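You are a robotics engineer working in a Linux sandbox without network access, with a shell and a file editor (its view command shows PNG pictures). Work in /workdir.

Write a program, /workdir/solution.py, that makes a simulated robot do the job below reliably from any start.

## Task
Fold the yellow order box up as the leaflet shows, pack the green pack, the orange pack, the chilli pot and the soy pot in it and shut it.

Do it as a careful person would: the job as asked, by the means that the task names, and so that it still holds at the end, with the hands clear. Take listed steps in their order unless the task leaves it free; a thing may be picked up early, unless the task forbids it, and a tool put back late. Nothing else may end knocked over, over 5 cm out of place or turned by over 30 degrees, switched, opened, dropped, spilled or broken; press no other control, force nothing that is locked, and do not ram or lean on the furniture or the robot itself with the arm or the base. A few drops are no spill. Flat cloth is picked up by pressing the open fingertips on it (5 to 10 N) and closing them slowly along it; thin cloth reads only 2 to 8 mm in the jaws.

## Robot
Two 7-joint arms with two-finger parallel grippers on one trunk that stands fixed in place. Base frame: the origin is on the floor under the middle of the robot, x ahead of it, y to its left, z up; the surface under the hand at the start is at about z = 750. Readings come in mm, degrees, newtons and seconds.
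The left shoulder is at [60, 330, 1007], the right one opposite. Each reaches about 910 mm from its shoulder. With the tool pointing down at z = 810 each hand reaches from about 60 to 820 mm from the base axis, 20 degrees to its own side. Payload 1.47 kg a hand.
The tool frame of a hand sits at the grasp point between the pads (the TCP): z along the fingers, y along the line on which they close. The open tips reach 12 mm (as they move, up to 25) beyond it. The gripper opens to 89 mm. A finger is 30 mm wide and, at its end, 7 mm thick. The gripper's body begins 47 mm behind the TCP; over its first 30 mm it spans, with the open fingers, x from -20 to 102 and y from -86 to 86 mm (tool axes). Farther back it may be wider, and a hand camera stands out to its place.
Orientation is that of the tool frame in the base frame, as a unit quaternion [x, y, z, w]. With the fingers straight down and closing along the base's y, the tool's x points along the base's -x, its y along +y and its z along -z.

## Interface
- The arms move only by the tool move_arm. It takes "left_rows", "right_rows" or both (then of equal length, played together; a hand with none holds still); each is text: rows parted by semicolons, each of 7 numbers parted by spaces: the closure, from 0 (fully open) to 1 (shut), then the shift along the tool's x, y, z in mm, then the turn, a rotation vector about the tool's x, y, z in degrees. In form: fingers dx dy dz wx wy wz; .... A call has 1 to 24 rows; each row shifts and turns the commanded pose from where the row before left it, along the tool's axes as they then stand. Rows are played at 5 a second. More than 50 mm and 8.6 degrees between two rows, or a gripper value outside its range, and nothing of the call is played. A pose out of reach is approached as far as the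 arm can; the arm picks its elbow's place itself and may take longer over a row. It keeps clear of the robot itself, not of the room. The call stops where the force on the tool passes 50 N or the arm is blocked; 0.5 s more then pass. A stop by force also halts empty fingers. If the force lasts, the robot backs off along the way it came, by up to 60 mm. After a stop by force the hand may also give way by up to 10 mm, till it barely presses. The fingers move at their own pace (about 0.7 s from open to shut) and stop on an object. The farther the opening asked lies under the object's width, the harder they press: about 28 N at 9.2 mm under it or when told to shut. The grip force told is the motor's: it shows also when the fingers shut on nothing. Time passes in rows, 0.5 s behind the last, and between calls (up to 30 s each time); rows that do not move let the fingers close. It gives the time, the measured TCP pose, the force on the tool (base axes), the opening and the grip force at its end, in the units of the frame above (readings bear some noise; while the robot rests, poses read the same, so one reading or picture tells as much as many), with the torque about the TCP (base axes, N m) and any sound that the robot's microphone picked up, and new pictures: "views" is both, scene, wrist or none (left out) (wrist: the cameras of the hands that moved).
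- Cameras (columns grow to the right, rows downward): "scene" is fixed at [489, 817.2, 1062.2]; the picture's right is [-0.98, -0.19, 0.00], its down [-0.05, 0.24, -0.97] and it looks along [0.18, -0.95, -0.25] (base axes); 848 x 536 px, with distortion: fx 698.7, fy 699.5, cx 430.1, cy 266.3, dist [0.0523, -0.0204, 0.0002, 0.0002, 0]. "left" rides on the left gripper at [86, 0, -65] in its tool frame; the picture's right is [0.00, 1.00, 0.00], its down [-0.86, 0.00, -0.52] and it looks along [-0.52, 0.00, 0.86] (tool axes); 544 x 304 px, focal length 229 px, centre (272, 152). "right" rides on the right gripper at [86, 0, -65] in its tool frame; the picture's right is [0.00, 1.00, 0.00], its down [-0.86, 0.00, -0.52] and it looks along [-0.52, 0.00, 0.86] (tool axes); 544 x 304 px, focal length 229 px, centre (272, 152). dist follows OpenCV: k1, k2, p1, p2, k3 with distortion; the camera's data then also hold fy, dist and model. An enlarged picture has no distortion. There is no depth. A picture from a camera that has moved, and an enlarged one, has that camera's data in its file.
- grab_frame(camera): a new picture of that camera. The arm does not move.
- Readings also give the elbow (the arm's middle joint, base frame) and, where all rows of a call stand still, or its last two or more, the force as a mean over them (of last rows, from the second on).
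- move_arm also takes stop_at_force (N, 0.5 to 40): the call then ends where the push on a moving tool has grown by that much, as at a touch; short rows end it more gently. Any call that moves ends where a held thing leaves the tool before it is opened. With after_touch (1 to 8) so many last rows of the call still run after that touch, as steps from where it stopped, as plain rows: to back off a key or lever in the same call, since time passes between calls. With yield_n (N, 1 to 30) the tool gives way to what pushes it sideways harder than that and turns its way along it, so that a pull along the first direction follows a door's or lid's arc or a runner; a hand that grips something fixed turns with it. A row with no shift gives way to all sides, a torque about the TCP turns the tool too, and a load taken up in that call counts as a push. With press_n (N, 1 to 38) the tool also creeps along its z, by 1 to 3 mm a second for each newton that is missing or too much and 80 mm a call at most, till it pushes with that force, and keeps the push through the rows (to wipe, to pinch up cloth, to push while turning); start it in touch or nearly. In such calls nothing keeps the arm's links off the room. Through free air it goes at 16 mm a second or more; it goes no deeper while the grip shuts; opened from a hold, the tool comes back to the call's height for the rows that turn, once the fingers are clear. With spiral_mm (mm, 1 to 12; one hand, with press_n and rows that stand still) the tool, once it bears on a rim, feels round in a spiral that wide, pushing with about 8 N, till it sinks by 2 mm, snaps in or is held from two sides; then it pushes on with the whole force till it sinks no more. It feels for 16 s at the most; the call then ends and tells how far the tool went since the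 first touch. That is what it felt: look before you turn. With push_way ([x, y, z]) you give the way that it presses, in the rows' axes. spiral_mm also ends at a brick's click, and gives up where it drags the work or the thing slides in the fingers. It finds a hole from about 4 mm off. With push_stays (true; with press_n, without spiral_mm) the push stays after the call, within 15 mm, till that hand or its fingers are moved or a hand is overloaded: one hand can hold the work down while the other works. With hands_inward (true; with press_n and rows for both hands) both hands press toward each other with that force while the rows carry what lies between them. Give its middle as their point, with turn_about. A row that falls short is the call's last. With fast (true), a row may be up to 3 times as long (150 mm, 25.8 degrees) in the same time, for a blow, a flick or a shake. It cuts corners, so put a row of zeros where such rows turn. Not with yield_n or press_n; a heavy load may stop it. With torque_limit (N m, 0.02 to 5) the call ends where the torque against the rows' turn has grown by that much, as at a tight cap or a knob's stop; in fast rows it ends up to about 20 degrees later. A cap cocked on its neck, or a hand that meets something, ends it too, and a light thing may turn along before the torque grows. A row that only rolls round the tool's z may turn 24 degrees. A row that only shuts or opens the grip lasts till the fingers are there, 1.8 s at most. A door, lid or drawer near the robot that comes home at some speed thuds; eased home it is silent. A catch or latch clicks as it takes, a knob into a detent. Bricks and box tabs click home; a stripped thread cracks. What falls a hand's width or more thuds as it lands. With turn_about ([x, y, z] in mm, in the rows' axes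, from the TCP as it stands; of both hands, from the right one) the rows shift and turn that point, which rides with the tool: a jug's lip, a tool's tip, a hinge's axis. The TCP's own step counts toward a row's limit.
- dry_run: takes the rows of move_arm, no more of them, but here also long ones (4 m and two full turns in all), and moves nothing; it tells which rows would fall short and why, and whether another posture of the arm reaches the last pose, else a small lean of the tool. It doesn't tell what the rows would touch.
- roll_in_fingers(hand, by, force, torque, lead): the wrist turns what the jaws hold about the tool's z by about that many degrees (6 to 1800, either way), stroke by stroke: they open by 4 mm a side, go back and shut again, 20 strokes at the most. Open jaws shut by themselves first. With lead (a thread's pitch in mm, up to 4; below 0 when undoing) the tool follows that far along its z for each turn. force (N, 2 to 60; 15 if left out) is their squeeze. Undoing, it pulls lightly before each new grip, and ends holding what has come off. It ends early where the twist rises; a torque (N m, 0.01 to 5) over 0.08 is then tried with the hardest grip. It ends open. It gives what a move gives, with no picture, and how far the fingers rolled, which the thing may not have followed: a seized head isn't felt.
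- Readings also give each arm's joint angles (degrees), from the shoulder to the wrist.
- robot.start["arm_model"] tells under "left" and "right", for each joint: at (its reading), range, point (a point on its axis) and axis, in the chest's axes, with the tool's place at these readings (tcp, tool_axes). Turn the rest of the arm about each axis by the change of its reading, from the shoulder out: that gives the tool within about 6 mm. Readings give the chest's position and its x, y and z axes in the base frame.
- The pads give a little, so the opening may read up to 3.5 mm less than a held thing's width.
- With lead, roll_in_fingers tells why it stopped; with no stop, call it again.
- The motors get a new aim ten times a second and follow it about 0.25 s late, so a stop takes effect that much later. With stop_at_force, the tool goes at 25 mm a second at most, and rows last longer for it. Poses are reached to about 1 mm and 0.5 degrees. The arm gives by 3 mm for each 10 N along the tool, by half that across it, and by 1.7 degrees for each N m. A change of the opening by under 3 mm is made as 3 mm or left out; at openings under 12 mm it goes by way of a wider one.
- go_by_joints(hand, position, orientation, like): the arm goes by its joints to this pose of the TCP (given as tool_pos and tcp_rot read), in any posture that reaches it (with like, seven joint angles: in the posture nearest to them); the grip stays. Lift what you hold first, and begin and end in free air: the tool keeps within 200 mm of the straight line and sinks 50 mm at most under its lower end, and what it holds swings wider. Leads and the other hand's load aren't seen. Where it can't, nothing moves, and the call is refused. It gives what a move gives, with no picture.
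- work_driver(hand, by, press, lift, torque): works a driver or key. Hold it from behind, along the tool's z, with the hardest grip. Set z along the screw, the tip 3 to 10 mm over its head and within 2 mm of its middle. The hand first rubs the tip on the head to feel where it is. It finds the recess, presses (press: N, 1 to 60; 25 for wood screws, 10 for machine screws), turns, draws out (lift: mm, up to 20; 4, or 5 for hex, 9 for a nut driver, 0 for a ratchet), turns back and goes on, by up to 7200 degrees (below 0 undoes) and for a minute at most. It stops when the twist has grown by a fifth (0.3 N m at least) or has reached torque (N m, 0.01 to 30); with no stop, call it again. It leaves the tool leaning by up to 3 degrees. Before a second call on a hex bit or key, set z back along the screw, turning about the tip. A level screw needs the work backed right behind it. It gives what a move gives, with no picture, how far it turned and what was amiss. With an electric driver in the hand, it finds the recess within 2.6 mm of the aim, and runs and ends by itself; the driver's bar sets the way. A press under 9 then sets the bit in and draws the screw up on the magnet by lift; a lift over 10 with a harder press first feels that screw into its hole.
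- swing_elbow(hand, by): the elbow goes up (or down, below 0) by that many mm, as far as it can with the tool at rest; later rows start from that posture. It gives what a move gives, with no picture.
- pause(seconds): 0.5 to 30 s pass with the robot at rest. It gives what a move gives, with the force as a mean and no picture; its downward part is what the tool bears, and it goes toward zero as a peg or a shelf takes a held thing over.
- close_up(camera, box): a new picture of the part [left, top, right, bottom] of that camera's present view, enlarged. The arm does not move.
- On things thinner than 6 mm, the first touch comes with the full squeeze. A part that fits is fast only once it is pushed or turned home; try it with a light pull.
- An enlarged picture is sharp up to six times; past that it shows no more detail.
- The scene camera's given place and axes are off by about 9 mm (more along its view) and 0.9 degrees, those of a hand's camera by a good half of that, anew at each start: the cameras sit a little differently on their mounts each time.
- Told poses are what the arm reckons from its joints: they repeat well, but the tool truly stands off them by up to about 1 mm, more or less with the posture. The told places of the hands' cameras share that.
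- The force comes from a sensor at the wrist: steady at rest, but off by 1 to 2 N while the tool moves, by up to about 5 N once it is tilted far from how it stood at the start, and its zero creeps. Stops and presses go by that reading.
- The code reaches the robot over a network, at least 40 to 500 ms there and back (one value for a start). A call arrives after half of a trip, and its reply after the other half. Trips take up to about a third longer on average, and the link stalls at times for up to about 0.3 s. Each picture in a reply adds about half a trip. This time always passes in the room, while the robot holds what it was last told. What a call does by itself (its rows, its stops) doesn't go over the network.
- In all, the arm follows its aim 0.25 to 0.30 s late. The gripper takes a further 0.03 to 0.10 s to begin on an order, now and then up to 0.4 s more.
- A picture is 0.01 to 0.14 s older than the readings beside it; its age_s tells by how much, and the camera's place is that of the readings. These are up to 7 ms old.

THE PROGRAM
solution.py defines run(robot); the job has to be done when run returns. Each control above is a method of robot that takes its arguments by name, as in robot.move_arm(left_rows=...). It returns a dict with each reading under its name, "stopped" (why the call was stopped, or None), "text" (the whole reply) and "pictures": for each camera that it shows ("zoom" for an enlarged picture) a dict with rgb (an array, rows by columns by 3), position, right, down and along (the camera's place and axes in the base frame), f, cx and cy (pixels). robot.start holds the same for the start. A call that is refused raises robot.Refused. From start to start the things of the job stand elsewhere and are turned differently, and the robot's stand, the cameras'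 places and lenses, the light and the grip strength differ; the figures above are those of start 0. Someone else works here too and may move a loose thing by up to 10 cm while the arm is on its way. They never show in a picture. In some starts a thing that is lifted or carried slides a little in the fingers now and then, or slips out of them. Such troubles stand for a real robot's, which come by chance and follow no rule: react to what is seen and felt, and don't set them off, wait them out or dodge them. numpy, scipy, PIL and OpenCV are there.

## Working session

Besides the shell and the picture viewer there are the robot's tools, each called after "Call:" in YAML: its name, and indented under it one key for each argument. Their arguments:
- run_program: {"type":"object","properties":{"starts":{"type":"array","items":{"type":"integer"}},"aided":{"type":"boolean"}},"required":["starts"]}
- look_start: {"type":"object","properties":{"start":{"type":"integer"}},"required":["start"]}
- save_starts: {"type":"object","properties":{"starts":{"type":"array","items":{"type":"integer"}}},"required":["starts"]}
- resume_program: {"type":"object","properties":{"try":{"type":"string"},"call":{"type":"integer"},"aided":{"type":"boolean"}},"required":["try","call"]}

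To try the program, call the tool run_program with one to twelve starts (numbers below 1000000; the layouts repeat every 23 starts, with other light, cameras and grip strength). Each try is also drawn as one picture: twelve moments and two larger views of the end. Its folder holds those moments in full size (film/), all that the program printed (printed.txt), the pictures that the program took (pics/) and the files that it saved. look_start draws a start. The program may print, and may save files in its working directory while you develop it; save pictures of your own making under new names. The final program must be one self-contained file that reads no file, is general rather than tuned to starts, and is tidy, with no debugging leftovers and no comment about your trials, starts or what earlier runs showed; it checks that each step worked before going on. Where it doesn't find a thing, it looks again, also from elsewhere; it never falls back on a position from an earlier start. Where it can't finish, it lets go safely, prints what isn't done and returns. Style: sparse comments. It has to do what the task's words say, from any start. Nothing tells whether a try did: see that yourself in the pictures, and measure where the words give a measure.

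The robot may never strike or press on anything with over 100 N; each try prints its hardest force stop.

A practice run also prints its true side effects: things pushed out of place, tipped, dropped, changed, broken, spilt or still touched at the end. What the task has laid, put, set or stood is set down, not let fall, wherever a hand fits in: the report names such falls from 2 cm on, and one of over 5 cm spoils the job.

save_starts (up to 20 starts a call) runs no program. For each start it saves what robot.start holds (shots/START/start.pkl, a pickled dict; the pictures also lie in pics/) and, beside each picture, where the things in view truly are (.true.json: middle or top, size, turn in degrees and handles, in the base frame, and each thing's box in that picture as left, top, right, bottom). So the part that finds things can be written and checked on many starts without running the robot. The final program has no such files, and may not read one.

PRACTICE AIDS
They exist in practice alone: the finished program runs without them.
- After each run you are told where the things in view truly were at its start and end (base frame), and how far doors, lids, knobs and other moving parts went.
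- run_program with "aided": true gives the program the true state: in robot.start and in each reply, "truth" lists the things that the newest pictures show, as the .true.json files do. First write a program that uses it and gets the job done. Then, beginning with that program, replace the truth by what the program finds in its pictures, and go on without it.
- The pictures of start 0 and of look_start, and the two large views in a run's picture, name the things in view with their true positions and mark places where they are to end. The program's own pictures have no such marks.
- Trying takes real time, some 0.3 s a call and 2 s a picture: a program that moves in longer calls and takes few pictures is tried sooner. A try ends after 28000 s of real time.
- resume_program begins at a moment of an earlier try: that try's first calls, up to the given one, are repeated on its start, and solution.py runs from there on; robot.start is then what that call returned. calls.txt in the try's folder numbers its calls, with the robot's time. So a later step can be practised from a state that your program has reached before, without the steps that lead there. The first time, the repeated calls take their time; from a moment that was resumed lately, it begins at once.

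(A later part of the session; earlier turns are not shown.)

```bash
cd /workdir && wc -l dev/*.py && cat mk mkdev from S L P
```

```text
    76 dev/base.py
    13 dev/data.py
    79 dev/dbg.py
    19 dev/e1.py
    17 dev/e2.py
    20 dev/e3.py
    34 dev/e4.py
     8 dev/e5.py
    29 dev/e6.py
    16 dev/e7.py
    26 dev/e8.py
     6 dev/e9.py
    12 dev/ed.py
    17 dev/frames.py
    22 dev/grip_ortho.py
   136 dev/job.py
     4 dev/k1.py
    11 dev/k2.py
    12 dev/k3.py
    46 dev/kfake.py
    27 dev/kin.py
   292 dev/lib.py
   752 dev/ops.py
   128 dev/ops2.py
    10 dev/ortho.py
   300 dev/see.py
   133 dev/sim.py
     1 dev/state.py
    10 dev/t1.py
    16 dev/t2.py
    12 dev/t3.py
    10 dev/t4.py
    30 dev/t5.py
    13 dev/t6.py
    22 dev/t7.py
     9 dev/t8.py
    22 dev/v1.py
    30 dev/v2.py
    15 dev/v3.py
    25 dev/v4.py
    13 dev/v5.py
    20 dev/v6.py
    27 dev/v7.py
    23 dev/v8.py
     8 dev/w1.py
    13 dev/w10.py
    14 dev/w11.py
    21 dev/w12.py
    21 dev/w2.py
    24 dev/w3.py
     9 dev/w4.py
    11 dev/w5.py
     8 dev/w6.py
    25 dev/w7.py
     7 dev/w8.py
     9 dev/w9.py
    23 dev/x1.py
    41 dev/x2.py
  2777 total
#!/bin/bash
cd /workdir; cat "$@" > solution.py; python3 -c "import ast;ast.parse(open('solution.py').read())"
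#!/bin/bash
cd /workdir; ./mk dev/lib.py dev/see.py dev/ops.py dev/job.py dev/dbg.py "$@"
#!/bin/bash
# ./from RUN_startN CALL  -> dev/state.py
cd /workdir; d=$(ls -d runs/$1* | head -1); echo "STATE = '$(grep "^$2 " $d/states.txt | tail -1 | cut -d' ' -f2)'" > dev/state.py; echo $d $(wc -c < dev/state.py)
#!/usr/bin/env python3
# anomalies of a run number
import sys,glob,re
for d in sorted(glob.glob(f'/workdir/runs/{sys.argv[1]}*')):
    L=[l.rstrip() for l in open(d+'/log.txt')]; print('==',d.split('/')[-1],L[-1].split('|')[0][:80],L[-1][-6:]); out=[]
    info=[]
    for k,l in enumerate(L):
        h=l.split(' | J')[0]; bad=False
        if 'left the tool' in l: continue
        if re.match('STOP|FAILED|Trace',l) or 'INTERR' in l or 'weak' in l or 'carried False' in l or re.match(r'NOTE.*reach',l): bad=True
        m=re.search(r'SURVEY q ([\d.]+).*box \[ *(-?\d+) +(-?\d+) +(-?\d+)\] (-?\d+)',l)
        if m and (float(m[1])<.72 or max(abs(int(m[i])) for i in (2,3,4))>3 or abs(int(m[5]))>1): bad=True
        if m and any(abs(int(a)-int(b))>12 for n,a,b in re.findall(r'(\w+) (-?\d+)/(-?\d+)',l) if n not in('front','Lwing','Rwing')): bad=True
        m=re.search(r'spot \w+ \w+ ([\d.]+).* e \[ *(-?\d+)\. +(-?\d+)\.\]',l)
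        if m and (float(m[1])>=.5 and max(abs(int(m[2])),abs(int(m[3])))>4): bad=True
        m=re.search(r'J (-?\d+),\S+ (-?\d+),\S+ Ry (-?\d+)',l)
        if m and (abs(int(m[1]))>60 or abs(int(m[2]))>60 or int(m[3])<-400) and not any('J ' in o for o in out[-1:]): out.append(l.split(':')[0].split('|')[0][:30]+' '+l.split('|')[-1])
        if 'bent' in l and 'bent' not in L[k+1]: info.append('bent '+re.search(r'bent (\d+)',l)[1]+'/'+str(re.findall(r'back=(\d+)',' '.join(L[k-3:k+1]))[-1:]))
        if ' ears [' in l: info.append(re.search(r'ears \[.*?\]',l)[0].replace(' ',''))
        if 'latched' in l: info.append('lat'+''.join(re.search(r'latched (\d+) after (\d+)',l).groups()))
        if 'dragged' in l: info.append('d')
        if bad: out.append(h[:150])
    print('  ',' '.join(info)); [print('  ',o) for o in out[:int(sys.argv[2]) if len(sys.argv)>2 else 8]]
#!/bin/bash
# ./L RUN_START [from to]  compact log
cd /workdir; grep -v 'left the tool' runs/*$1/log.txt | awk -v a=${2:-0} -v b=${3:-9999} '{n=($1+0>0)?$1:$2+0} n>=a&&n<=b || /^##|^FAIL/' | sed 's/ Ry / /; s/: *|/ |/' | cut -c1-${W:-170}
#!/bin/bash
cd /workdir; sed -n '/^## packing/,$p' runs/$1*/log.txt | grep -v 'SURVEY' | sed 's/| box [^|]*//; s/ z 1[0-9]* 1[0-9]*//; s/ | J.*//; s/ pot / /; s/  */ /g' | cut -c1-${W:-120}
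```

```bash
cd /workdir && cat dev/lib.py dev/job.py dev/dbg.py
```

```text
import re

import numpy as np
import cv2
from scipy.optimize import least_squares
from scipy.spatial.transform import Rotation as Rot

LEFT, RIGHT = -1, 1
NAME = {LEFT: 'left', RIGHT: 'right'}
FULL = 88.8
TABLE_Z = 750
STAND_FRONT = 180
WORK_X = 485


class Failed(Exception):
    pass


def turn(v):
    return cv2.Rodrigues(np.radians(np.asarray(v, float)))[0]


def turn_of(R):
    return Rot.from_matrix(R).as_rotvec(degrees=True)


def sind(a):
    return np.sin(np.radians(a))


def cosd(a):
    return np.cos(np.radians(a))


def wrap(a):
    return (a + 180) % 360 - 180


def arc(a0, a1, step=8):
    return np.linspace(a0, a1, int(np.ceil(abs(a1 - a0) / step)) + 1)


# ---------------------------------------------------------------- the blank
# Box frame: origin on the table under the middle of the floor, x to the right, y toward the lid.

CARD = 2.0
HALF_X, HALF_Y, WALL = 98.3, 58.4, 57.0


def blank_panels():
    """name: (parent, point on the crease, axis of the crease, outline as it lies flat)"""
    def both(half):
        return half + [(-x, y) for x, y in reversed(half)]
    corner = [(62 + 24 * cosd(a), 258.5 + 24 * sind(a)) for a in (0, 22.5, 45, 67.5, 90)]
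    panels = {
        'floor': (None, (0, 0), (1, 0), both([(98.3, -58.4), (98.3, 58.4)])),
        'front': ('floor', (0, -58.4), (-1, 0), both([(96.8, -115.4), (96.8, -58.4)])),
        'back': ('floor', (0, 58.4), (1, 0), both([(96.0, 58.4), (96.0, 115.2)])),
        'lid': ('back', (0, 115.2), (1, 0), both([(90.5, 115.2), (90.5, 230.3)])),
        'tuck': ('lid', (0, 230.3), (1, 0), both([(86, 230.3)] + corner)),
    }
    ear = [(96, 60.6), (147, 60.6), (151.3, 64.5), (151.3, 98.5), (126, 112), (96, 114)]
    wing = [(90, 117.5), (97, 118.7), (105, 122), (114, 129), (126, 145), (139.3, 167.5), (139.3, 208.5), (90, 226)]
    for s in (LEFT, RIGHT):
        for name, parent, x, shape in (
                ('front ear', 'front', 96, [(x, -y) for x, y in reversed(ear)]),
                ('back ear', 'back', 96, ear),
                ('wing', 'lid', 90, wing),
                ('outer', 'floor', 98.3, [(98.3, -60), (155.3, -60), (155.3, 60), (98.3, 60)]),
                ('top', ('outer', s), 155.3, [(155.3, -57), (160, -57), (160, 57), (155.3, 57)]),
                ('inner', ('top', s), 160, [(160, -56.5), (217, -53.5), (217, 53.5), (160, 56.5)])):
            outline = [(s * u, y) for u, y in shape]
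            panels[name, s] = (parent, (s * x, 0), (0, -s), outline[::s])
    return panels


def along_outline(outline, step=7):
    points, directions = [], []
    for a, b in zip(outline, outline[1:] + outline[:1]):
        a, way = np.array([*a, 0]), np.array([*np.subtract(b, a), 0])
        n = max(1, round(np.linalg.norm(way) / step))
        points += [a + way * (k + 0.5) / n for k in range(n)]
        directions += [way / np.linalg.norm(way)] * n
    return np.array(points), np.array(directions)


PANELS = blank_panels()
EDGES = {name: along_outline(panel[3]) for name, panel in PANELS.items()}
RIM = np.vstack([points for points, _ in EDGES.values()])

# name: (width, colour)
ITEMS = {'green pack': (50, (55, 130, 50)), 'orange pack': (50, (215, 105, 25)),
         'chilli pot': (40, (170, 35, 28)), 'soy pot': (40, (35, 25, 20))}
ITEM_TOP = 29
ON_SIDE, UPSIDE_DOWN = 79, 180


def is_pack(name):
    return name.endswith('pack')


def pairs(*names):
    return [(name, s) for name in names for s in NAME]


# ---------------------------------------------------------------- the arms

def reach(gap):
    """How far the fingertips stand beyond the TCP at this opening."""
    return np.sqrt(55 ** 2 - (gap / 2 - 8) ** 2) - 29.7


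class Pose:
    """Opening, point midway between the fingertips, and tool axes."""

    def __init__(self, gap, tip, R):
        self.gap, self.tip, self.R = gap, np.array(tip, float), R

    @property
    def tcp(self):
        return self.tip - self.R[:, 2] * reach(self.gap)

    def moved(self, by=(0, 0, 0), gap=None):
        return Pose(self.gap if gap is None else gap, self.tip + by, self.R)

    def toward(self, other, t):
        return Pose(self.gap + t * (other.gap - self.gap), self.tip + t * (other.tip - self.tip),
                    self.R @ turn(t * turn_of(self.R.T @ other.R)))


class Place:
    """A level frame; yaw is that of its x axis. A pot that lies there is tipped toward its y by `tilt`."""

    def __init__(self, x, y, z, yaw, tilt=0):
        self.origin, self.yaw, self.tilt, self.R = np.array([x, y, z], float), yaw, tilt, turn([0, 0, yaw])

    def toward(self, other, t):
        return Place(*self.origin + t * (other.origin - self.origin), self.yaw + t * wrap(other.yaw - self.yaw))

    def world(self, p):
        return np.asarray(p, float) @ self.R.T + self.origin

    def local(self, p):
        return (np.asarray(p, float) - self.origin) @ self.R

    def pose(self, s, u, y, z, gap=0, cam=0, out=0, back=0, at=(0, 0)):
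        """Hand pose for side s, with u = s * x. The camera points cam degrees outward from +y; the hand leans
        outward and toward +y. The point placed is `at`: (toward the camera, outward at cam = 0) from the tips' middle."""
        x = np.array([s * sind(cam), cosd(cam), 0])
        down = np.array([0, 0, -1.0])
        R = self.R @ turn([-back, s * out, 0]) @ np.column_stack([x, np.cross(down, x), down])
        return Pose(gap, self.world([s * u, y, z]) - R @ [at[0], s * at[1], 0], R)


FORWARD = np.diag([1.0, -1.0, -1.0])


def lean_and_heading(R):
    """Splits tool axes into a lean from the vertical (rotation vector) and the camera's heading."""
    axis = np.cross([0, 0, -1], R[:, 2])
    size = np.linalg.norm(axis)
    lean = axis / max(size, 1e-9) * np.degrees(np.arctan2(size, -R[2, 2]))
    x = turn(-lean) @ R[:, 0]
    return lean, np.degrees(np.arctan2(x[1], x[0]))


def bearing(s, pose):
    """Heading from the shoulder to the wrist."""
    x, y, _ = pose.tcp - 247 * pose.R[:, 2]
    return np.degrees(np.arctan2(y + 330 * s, x - 60))


def in_reach(s, pose):
    """The pose, drawn toward the shoulder if the arm would be stretched there."""
    x, y, z = pose.tcp - 247 * pose.R[:, 2] - [60, -330 * s, 1007]
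    share = min(1, np.sqrt(690 ** 2 - z ** 2) / np.hypot(x, y))
    return pose.moved([(share - 1) * x, (share - 1) * y, 0])


class Arms:
    def __init__(self, robot):
        self.robot, self.now, self.clicks = robot, dict(robot.start), 0
        self.aim = {s: self.measured(s) for s in NAME}

    def read(self, s, what):
        return np.array(self.now[NAME[s] + '_' + what], float)

    def measured(self, s, gap=None):
        gap = min(float(self.read(s, 'opening')), FULL) if gap is None else gap
        R = Rot.from_quat(self.read(s, 'tcp_rot')).as_matrix()
        return Pose(gap, self.read(s, 'tool_pos') + R[:, 2] * reach(gap), R)

    def rows(self, s, poses):
        last, rows = self.aim[s], []
        for p in poses:
            row = [np.clip(1 - p.gap / FULL, 0, 1), *last.R.T @ (p.tcp - last.tcp), *turn_of(last.R.T @ p.R)]
            rows.append(' '.join('%.4f' % v for v in row))
            last = p
        return '; '.join(rows)

    def sample(self, s, keys, step):
        """Row poses along straight legs through the key poses."""
        last, poses = self.aim[s], []
        for key in keys:
            spin = np.linalg.norm(turn_of(last.R.T @ key.R)) / 8.3
            n = max(np.linalg.norm(key.tcp - last.tcp) / step, spin, abs(key.gap - last.gap) / max(step, 10))
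            n = max(1, int(np.ceil(n - 1e-6)))
            poses += [last.toward(key, k / n) for k in range(1, n + 1)]
            last = key
        return poses

    def swing(self, s, a, b):
        """Key poses from a to b. The hand comes upright on the way, which keeps the wrist clear of its
        stretched posture, and rolls the way round that its last joint allows."""
        (lean_a, head_a), (lean_b, head_b) = lean_and_heading(a.R), lean_and_heading(b.R)
        q = self.read(s, 'joint angles')
        near = bearing(s, a) - s * (q[6] + q[4] * cosd(q[5] / 2))
        head_a = near + wrap(head_a - near)
        head_b = bearing(s, b) + wrap(head_b - bearing(s, b))
        direct = np.linalg.norm(lean_b - lean_a) < 25 and abs(head_b - head_a) < 45
        keys = []
        for t in np.arange(1, 10) / 9:
            lean = lean_a + t * (lean_b - lean_a) if direct else max(0, 1 - 3 * t) * lean_a + max(0, 3 * t - 2) * lean_b
            head = head_a + (head_b - head_a) * np.clip(1.8 * t - 0.4, 0, 1)
            keys.append(Pose(a.gap + t * (b.gap - a.gap), a.tip + t * (b.tip - a.tip), turn(lean) @ turn([0, 0, head]) @ FORWARD))
        return keys

    def sync(self, s):
        """In free air the aim is set to the measured pose, so that errors do not add up."""
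        off = np.linalg.norm(self.measured(s).tcp - self.aim[s].tcp)
        self.aim[s] = self.measured(s, self.aim[s].gap)
        if off > 15:
            raise Failed('the %s arm fell short by %d mm' % (NAME[s], off))

    def posture(self, s, pose, twist):
        """Joint angles for the pose with the upper arm twisted that far; 0 has the elbow in line with the wrist."""
        model = self.robot.start['arm_model'][NAME[s]]
        def misses(rest):
            R, t = np.eye(3), np.array(self.robot.start['chest position'], float)
            for angle, point, axis in zip(np.insert(rest, 2, twist) - model['at'], model['point'], model['axis']):
                fold = turn(np.multiply(axis, angle))
                R, t = R @ fold, t + R @ (point - fold @ point)
            return np.r_[R @ model['tcp'] + t - pose.tcp, 5 * turn_of(model['tool_axes'] @ R.T @ pose.R)]
        ahead = bearing(s, pose)
        rest = least_squares(misses, [s * ahead, 0, 110, 0, 70, s * wrap(ahead - lean_and_heading(pose.R)[1])]).x
        return np.insert(rest, 2, twist).tolist()

    def jump(self, s, pose, twist=0):
        """Goes by the joints; on straight rows the elbow drifts, and can draw the wrist into its stretched posture."""
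        self.now.update(self.robot.go_by_joints(hand=NAME[s], position=pose.tcp.tolist(), like=self.posture(s, pose, twist),
                                                orientation=Rot.from_matrix(pose.R).as_quat().tolist()))
        self.aim[s] = pose
        self.sync(s)

    def straighten(self, s):
        """Brings the elbow back in line. An upright upper arm has no side to swing it to, so the hand steps out or in."""
        (_, tilt, twist, *_), pose = self.read(s, 'joint angles'), self.aim[s]
        if abs(twist) > 10:
            self.jump(s, pose.moved(turn([0, 0, bearing(s, pose)])[:, 0] * np.copysign(80, tilt) * (abs(tilt) < 14)))
            self.move({s: [pose] * 2})
            self.sync(s)

    def move(self, ways, step=40, carrying=False, **options):
        """Takes each hand in `ways` through its key poses; returns why it stopped early, or None."""
        plans = {s: self.sample(s, keys if isinstance(keys, list) else [keys], step) for s, keys in ways.items()}
        n = max(map(len, plans.values()))
        plans = {s: p + p[-1:] * (n - len(p)) for s, p in plans.items()}
        while any(plans.values()):
            part = {s: p[:24] for s, p in plans.items()}
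            reply = self.robot.move_arm(**{NAME[s] + '_rows': self.rows(s, p) for s, p in part.items()}, **options)
            self.now.update(reply)
            self.clicks += str(reply.get('heard')).count('click')
            short = re.search(r'out of reach.*', reply['text'])
            stop = reply['stopped'] or short and short.group()
            if not stop:
                self.aim.update({s: p[-1] for s, p in part.items()})
                plans = {s: p[24:] for s, p in plans.items()}
                continue
            row = re.search(r'row (\d+)', stop)
            row = min(int(row.group(1)) if row else 24, min(map(len, part.values()))) - 1
            pressing = {s: p for s, p in self.aim.items() if s not in part and np.linalg.norm(self.measured(s).tcp - p.tcp) > 2}
            self.aim = {s: self.measured(s, part[s][row].gap if s in part else p.gap) for s, p in self.aim.items()}
            slightly_short = 'stretched' in stop or re.search(r'short by \d\.\d+ mm and \d\.', stop)
            if slightly_short and all(len(p) > row + 1 for p in plans.values()):
                row += 1
            # Card that comes away from a pushing finger is also reported as a lost load.
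            elif carrying or 'left the tool' not in stop:
                return stop
            rest = {s: p[row:] for s, p in plans.items()}
            return (pressing and self.move(pressing, 4)) or self.move(rest, max(step, 45), carrying, **options)
        return None


class Job(Closing):
    def get_bearings(self):
        start = self.robot.start
        views = [View(s, start['pictures'][NAME[s]], self.arms.aim, self.mounts[s]) for s in NAME]
        self.box = find_blank(views, TABLE_Z)
        self.park()
        self.box = find_blank(self.look(), TABLE_Z)
        for _ in range(3):
            felt = self.box
            self.feel_table()
            if self.calibrate() and np.linalg.norm(self.box.origin - felt.origin) < 45:
                self.search([name for name in ITEMS if not self.spot(name, self.views[2:4])])
                return
        raise Failed('the flat blank was not recognised')

    def set_up(self):
        self.edge = self.feel_edge()
        self.mark('edge %s %.1f' % (self.edge.origin.round(1), self.edge.yaw))
        self.goal = self.choose_place(self.edge)
        self.park()
        for _ in range(3):
            if not self.clear_way(self.goal):
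                break
            self.search(list(ITEMS))
        self.survey()
        self.align(self.goal)

    def raise_walls(self):
        ears = pairs('back ear')
        for _ in range(3):
            self.attempt(self.start_back_crease)
            self.survey({'back': 22}, ['back'])
            if self.angles['back'] > 13:
                break
        else:
            raise Failed("the back wall's crease did not take")
        for _ in range(3):
            self.attempt(self.raise_front)
            self.survey({'front': 65}, ['front', 'back'], [LEFT])
            if self.angles['front'] > 48:
                break
        else:
            raise Failed('the front wall does not stay up')
        self.let_go(RIGHT)
        for _ in range(3):
            self.attempt(self.raise_back)
            self.survey({'back': 95, **dict.fromkeys(ears, -25)}, ['front', 'back'] + ears)
            if self.angles['back'] > 68:
                break
        else:
            raise Failed('the back wall does not stay up')
        for _ in range(3):
            if self.box.origin[0] < WORK_X - 15:
                self.attempt(self.slide_back, WORK_X - self.box.origin[0])
                self.survey({}, ['front', 'back'] + ears)

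    def turn_ears_in(self):
        ears = pairs('front ear', 'back ear')
        for to in (156, 162, 168):
            for s in NAME:
                self.attempt(self.fold_ears, s, to)
            self.survey({'front': 55, 'back': 85, **dict.fromkeys(ears, 80)}, ['front', 'back'] + ears)
            self.angles.update({ear: flap_angle(self.views, self.box, self.angles, ear) for ear in ears if self.angles[ear] > 40})
            self.mark('ears %s' % [round(self.angles[ear]) for ear in ears])
            if min(self.angles[ear] for ear in ears) >= EAR_IN:
                return
        if min(self.angles[ear] for ear in ears) < EAR_IN - 12:
            raise Failed('an ear does not stay in')

    def finish_tray(self):
        self.roll_walls()
        upright = ['front', 'back'] + pairs('front ear', 'back ear', 'outer', 'top', 'inner')
        self.survey(dict.fromkeys(upright, 90), pairs('outer'))
        if min(self.angles[wall] for wall in pairs('outer')) < 78:
            raise Failed('a side wall does not stay up')
        self.angles.update(dict.fromkeys(upright, 90))

    def fill(self):
        s = self.side('green pack')
        self.pack('green pack', 42 * s, 4)
        self.pack('orange pack', -42 * s, 4)
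        self.spread()
        self.pack('chilli pot', 0, 28)
        self.pack('soy pot', 0, -19)
        for _ in range(3):
            self.attempt(self.gather)
            self.survey()
            if not all(self.seen_in_box(name) and self.stands(name) for name in ITEMS):
                raise Failed('not all four things are seen standing in the box')
            if max(abs(self.seat(name)[0]) for name in ITEMS) < 52:
                return

    def fold_lid_flaps(self):
        for _ in range(3):
            pinched = self.attempt(self.fold_flaps)
            self.survey({}, ['lid', 'tuck'] if 'tuck' in self.angles else ['lid'])
            if pinched and self.angles['tuck'] > 50:
                return
        raise Failed("the lid's flaps do not stay folded")

    def shut(self):
        for force in (6, 14, 22):
            self.attempt(self.lower_lid)
            self.attempt(self.press_lid, force)
            self.survey({'lid': 90, 'tuck': 90}, ['lid'])
            if self.angles['lid'] > 82:
                return
        raise Failed('the lid does not stay shut')

    def steps(self):
        return [('finding the blank and the things to pack', self.get_bearings),
                ("laying the blank at the table's edge", self.set_up),
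                ('raising the front and back walls', self.raise_walls),
                ('turning the ears in', self.turn_ears_in),
                ('rolling the side walls in', self.finish_tray),
                ('packing', self.fill),
                ("folding the lid's flaps", self.fold_lid_flaps),
                ('shutting the lid', self.shut)]


def run(robot):
    job = Job(robot)
    steps = job.steps()
    try:
        while steps:
            steps[0][1]()
            steps.pop(0)
        print('The box is folded, packed and shut.')
    except (Failed, robot.Refused) as trouble:
        print('Stopped: %s. Not done: %s.' % (trouble, '; '.join(name for name, _ in steps)))
        try:
            job.retreat()
        except (Failed, robot.Refused) as trouble:
            print('The hands could not draw back:', trouble)


def short(k): return k.replace('yellow order box ', '').replace('left ', 'L').replace('right ', 'R').replace(' wall', '').replace(' flap', '').replace('lid wing', 'wing').replace('front ear', 'fe').replace('back ear', 'be').replace('wall ', '')
def sh(k): return k if isinstance(k, str) else NAME[k[1]][0].upper() + {'front ear': 'fe', 'back ear': 'be'}.get(k[0], k[0])
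import sys, pickle, base64, traceback
LOG = None
def say(*a): print(*a, file=LOG, flush=True)
class Count:
    def __init__(s, r, n): s.r, s.n, s.start, s.T, s.elbow = r, n, r.start, {}, []
    def __getattr__(s, k):
        f = getattr(s.r, k)
        if k == 'Refused': return f
        def g(**a):
            r = f(**a); s.n += 1
            s.T.update({t['name']: t for t in r.get('truth') or []})
            if 'left_elbow' in r: s.elbow.append([*r['left_elbow'], *r['right_elbow']])
            if r.get('heard'): say('SOUND', s.n, r['heard'])
            if r.get('stopped') and ('as much as' not in r['stopped'] or a.get('stop_at_force', 0) > 10): say('STOP', s.n, r['stopped'][:70])
            for l in r.get('text', '').split('\n'):
                if any(w in l for w in ('short', 'reach', 'limit ')): say('NOTE', s.n, l[:200])
            return r
        return g
STATE = None
FIRST = 0
class Dev(Job):
    ang = {}
    def __init__(self, robot):
        st = pickle.loads(base64.b64decode(STATE)) if STATE else None
        self.aided = 'truth' in robot.start
        super().__init__(Count(robot, st['n'] if st else 0))
        if st:
            self.arms.aim = {h: Pose(*v) for h, v in st['aim'].items()}; self.box = Place(*st['box']); Dev.ang = st['ang']
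            self.items = {k: Place(*v) for k, v in st['items'].items()}; self.mounts, self.angles = st['mounts'], st['angles']
            self.fallen, self.squeeze = st.get('fallen', set()), st.get('squeeze', 0)
            if st['goal']: self.goal = Place(*st['goal']); self.edge = Place(*self.goal.world([0, -85, 0]), self.goal.yaw)
    def look(self, hands=NAME):
        V = super().look(hands); R = self.robot
        pics = {NAME[v.s]: {**v.picture, 'rgb': cv2.imencode('.jpg', v.picture['rgb'], [1, 97])[1]} for v in V}
        pickle.dump(dict(pics=pics, T=R.T, box=(*self.box.origin, self.box.yaw), now={k: v for k, v in self.arms.now.items() if k[:4] in ('left', 'righ')}, angles=self.angles, mounts=self.mounts), open('shot%03d.pkl' % R.n, 'wb'))
        return V
    def mark(self, tag, data=None):
        R = self.robot
        if self.aided and data is None: R.grab_frame(camera='scene')
        T = R.T; t = T.get('yellow order box')
        if tag == 'spot':
            n, sc, p = data; t = T.get(n)
            e = (p.origin[:2] - t['centre'][:2]).round() if t else ''
            return say(R.n, 'spot', n, '%.2f' % sc, 'at', p.origin[:2].round(), 'e', e, round(wrap(p.yaw - t['yaw'])) if t and 'pack' in n else '', 'tilt %d/%d z %d/%d yaw %d' % (p.tilt, t.get('tilt', 0), p.origin[2], t['centre'][2], p.yaw) if t else '', 'F' * (n in self.fallen))
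        A = {short(k): round(v['now']) for k, v in T.items() if 'now' in v}
        box = self.box
        if tag == 'SURVEY':
            box, ang = data.model()
            tag += ' q %.2f at %s %.0f ' % (data.quality, box.origin[:2].round(), box.yaw) + ' '.join('%s %d/%s' % (sh(k), ang[k], A.get(sh(k), '?')) for k in data.creases)
        ch = {k: v for k, v in A.items() if abs(v - self.ang.get(k, 0)) > 1}; Dev.ang = {**self.ang, **ch}
        s = f"{tag}: {' '.join('%s=%d' % i for i in ch.items())} | " + (f"box {np.round(box.local(t['centre']) - [0, 0, 1]).astype(int)} {wrap(t['yaw'] - box.yaw):.0f}" + (f" tilt {t['tilt']:.0f}" if t['tilt'] > .5 else '') if t else '')
        for h in NAME:
            F = self.box.R.T @ self.arms.read(h, 'force')
            if np.linalg.norm(F) > 1.5: s += f" {NAME[h][0]}F{np.round(F).astype(int)}"
        pl = lambda p: (*p.origin, p.yaw, p.tilt)
        st = dict(n=R.n, aim={h: (p.gap, p.tip, p.R) for h, p in self.arms.aim.items()}, box=pl(box), ang=Dev.ang, items={k: pl(p) for k, p in self.items.items()},
                  fallen=self.fallen, squeeze=self.squeeze, mounts=self.mounts, angles=data.model()[1] if data else self.angles, goal=pl(self.goal) if hasattr(self, 'goal') else None)
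        open('states.txt', 'a').write(f"{R.n} {base64.b64encode(pickle.dumps(st)).decode()}\n")
        E = np.array(R.elbow or [[0] * 6]); R.elbow = R.elbow[-1:]
        say(R.n, s, '| J', *['%d,%d,%d,%d' % tuple(self.arms.read(h, 'joint angles')[[2, 4, 5, 6]]) for h in NAME], 'Ry %d z %d %d' % (E[:, 4].min(), E[:, 2].min(), E[:, 5].min()), 't', round(self.arms.now['clock']))
    def steps(self):
        def logged(name, f):
            def g():
                say('##', name)
                try: f()
                except Exception as e:
                    say('FAILED', repr(e), '' if isinstance(e, Failed) else traceback.format_exc()); self.mark('end'); raise
            return name, g
        return [logged(*s) for s in super().steps()[FIRST:]] + [('', lambda: self.mark('DONE'))]
Job = Dev
plain_run = run
def run(robot):
    global LOG
    LOG = open('log.txt', 'w')
    plain_run(robot)
```

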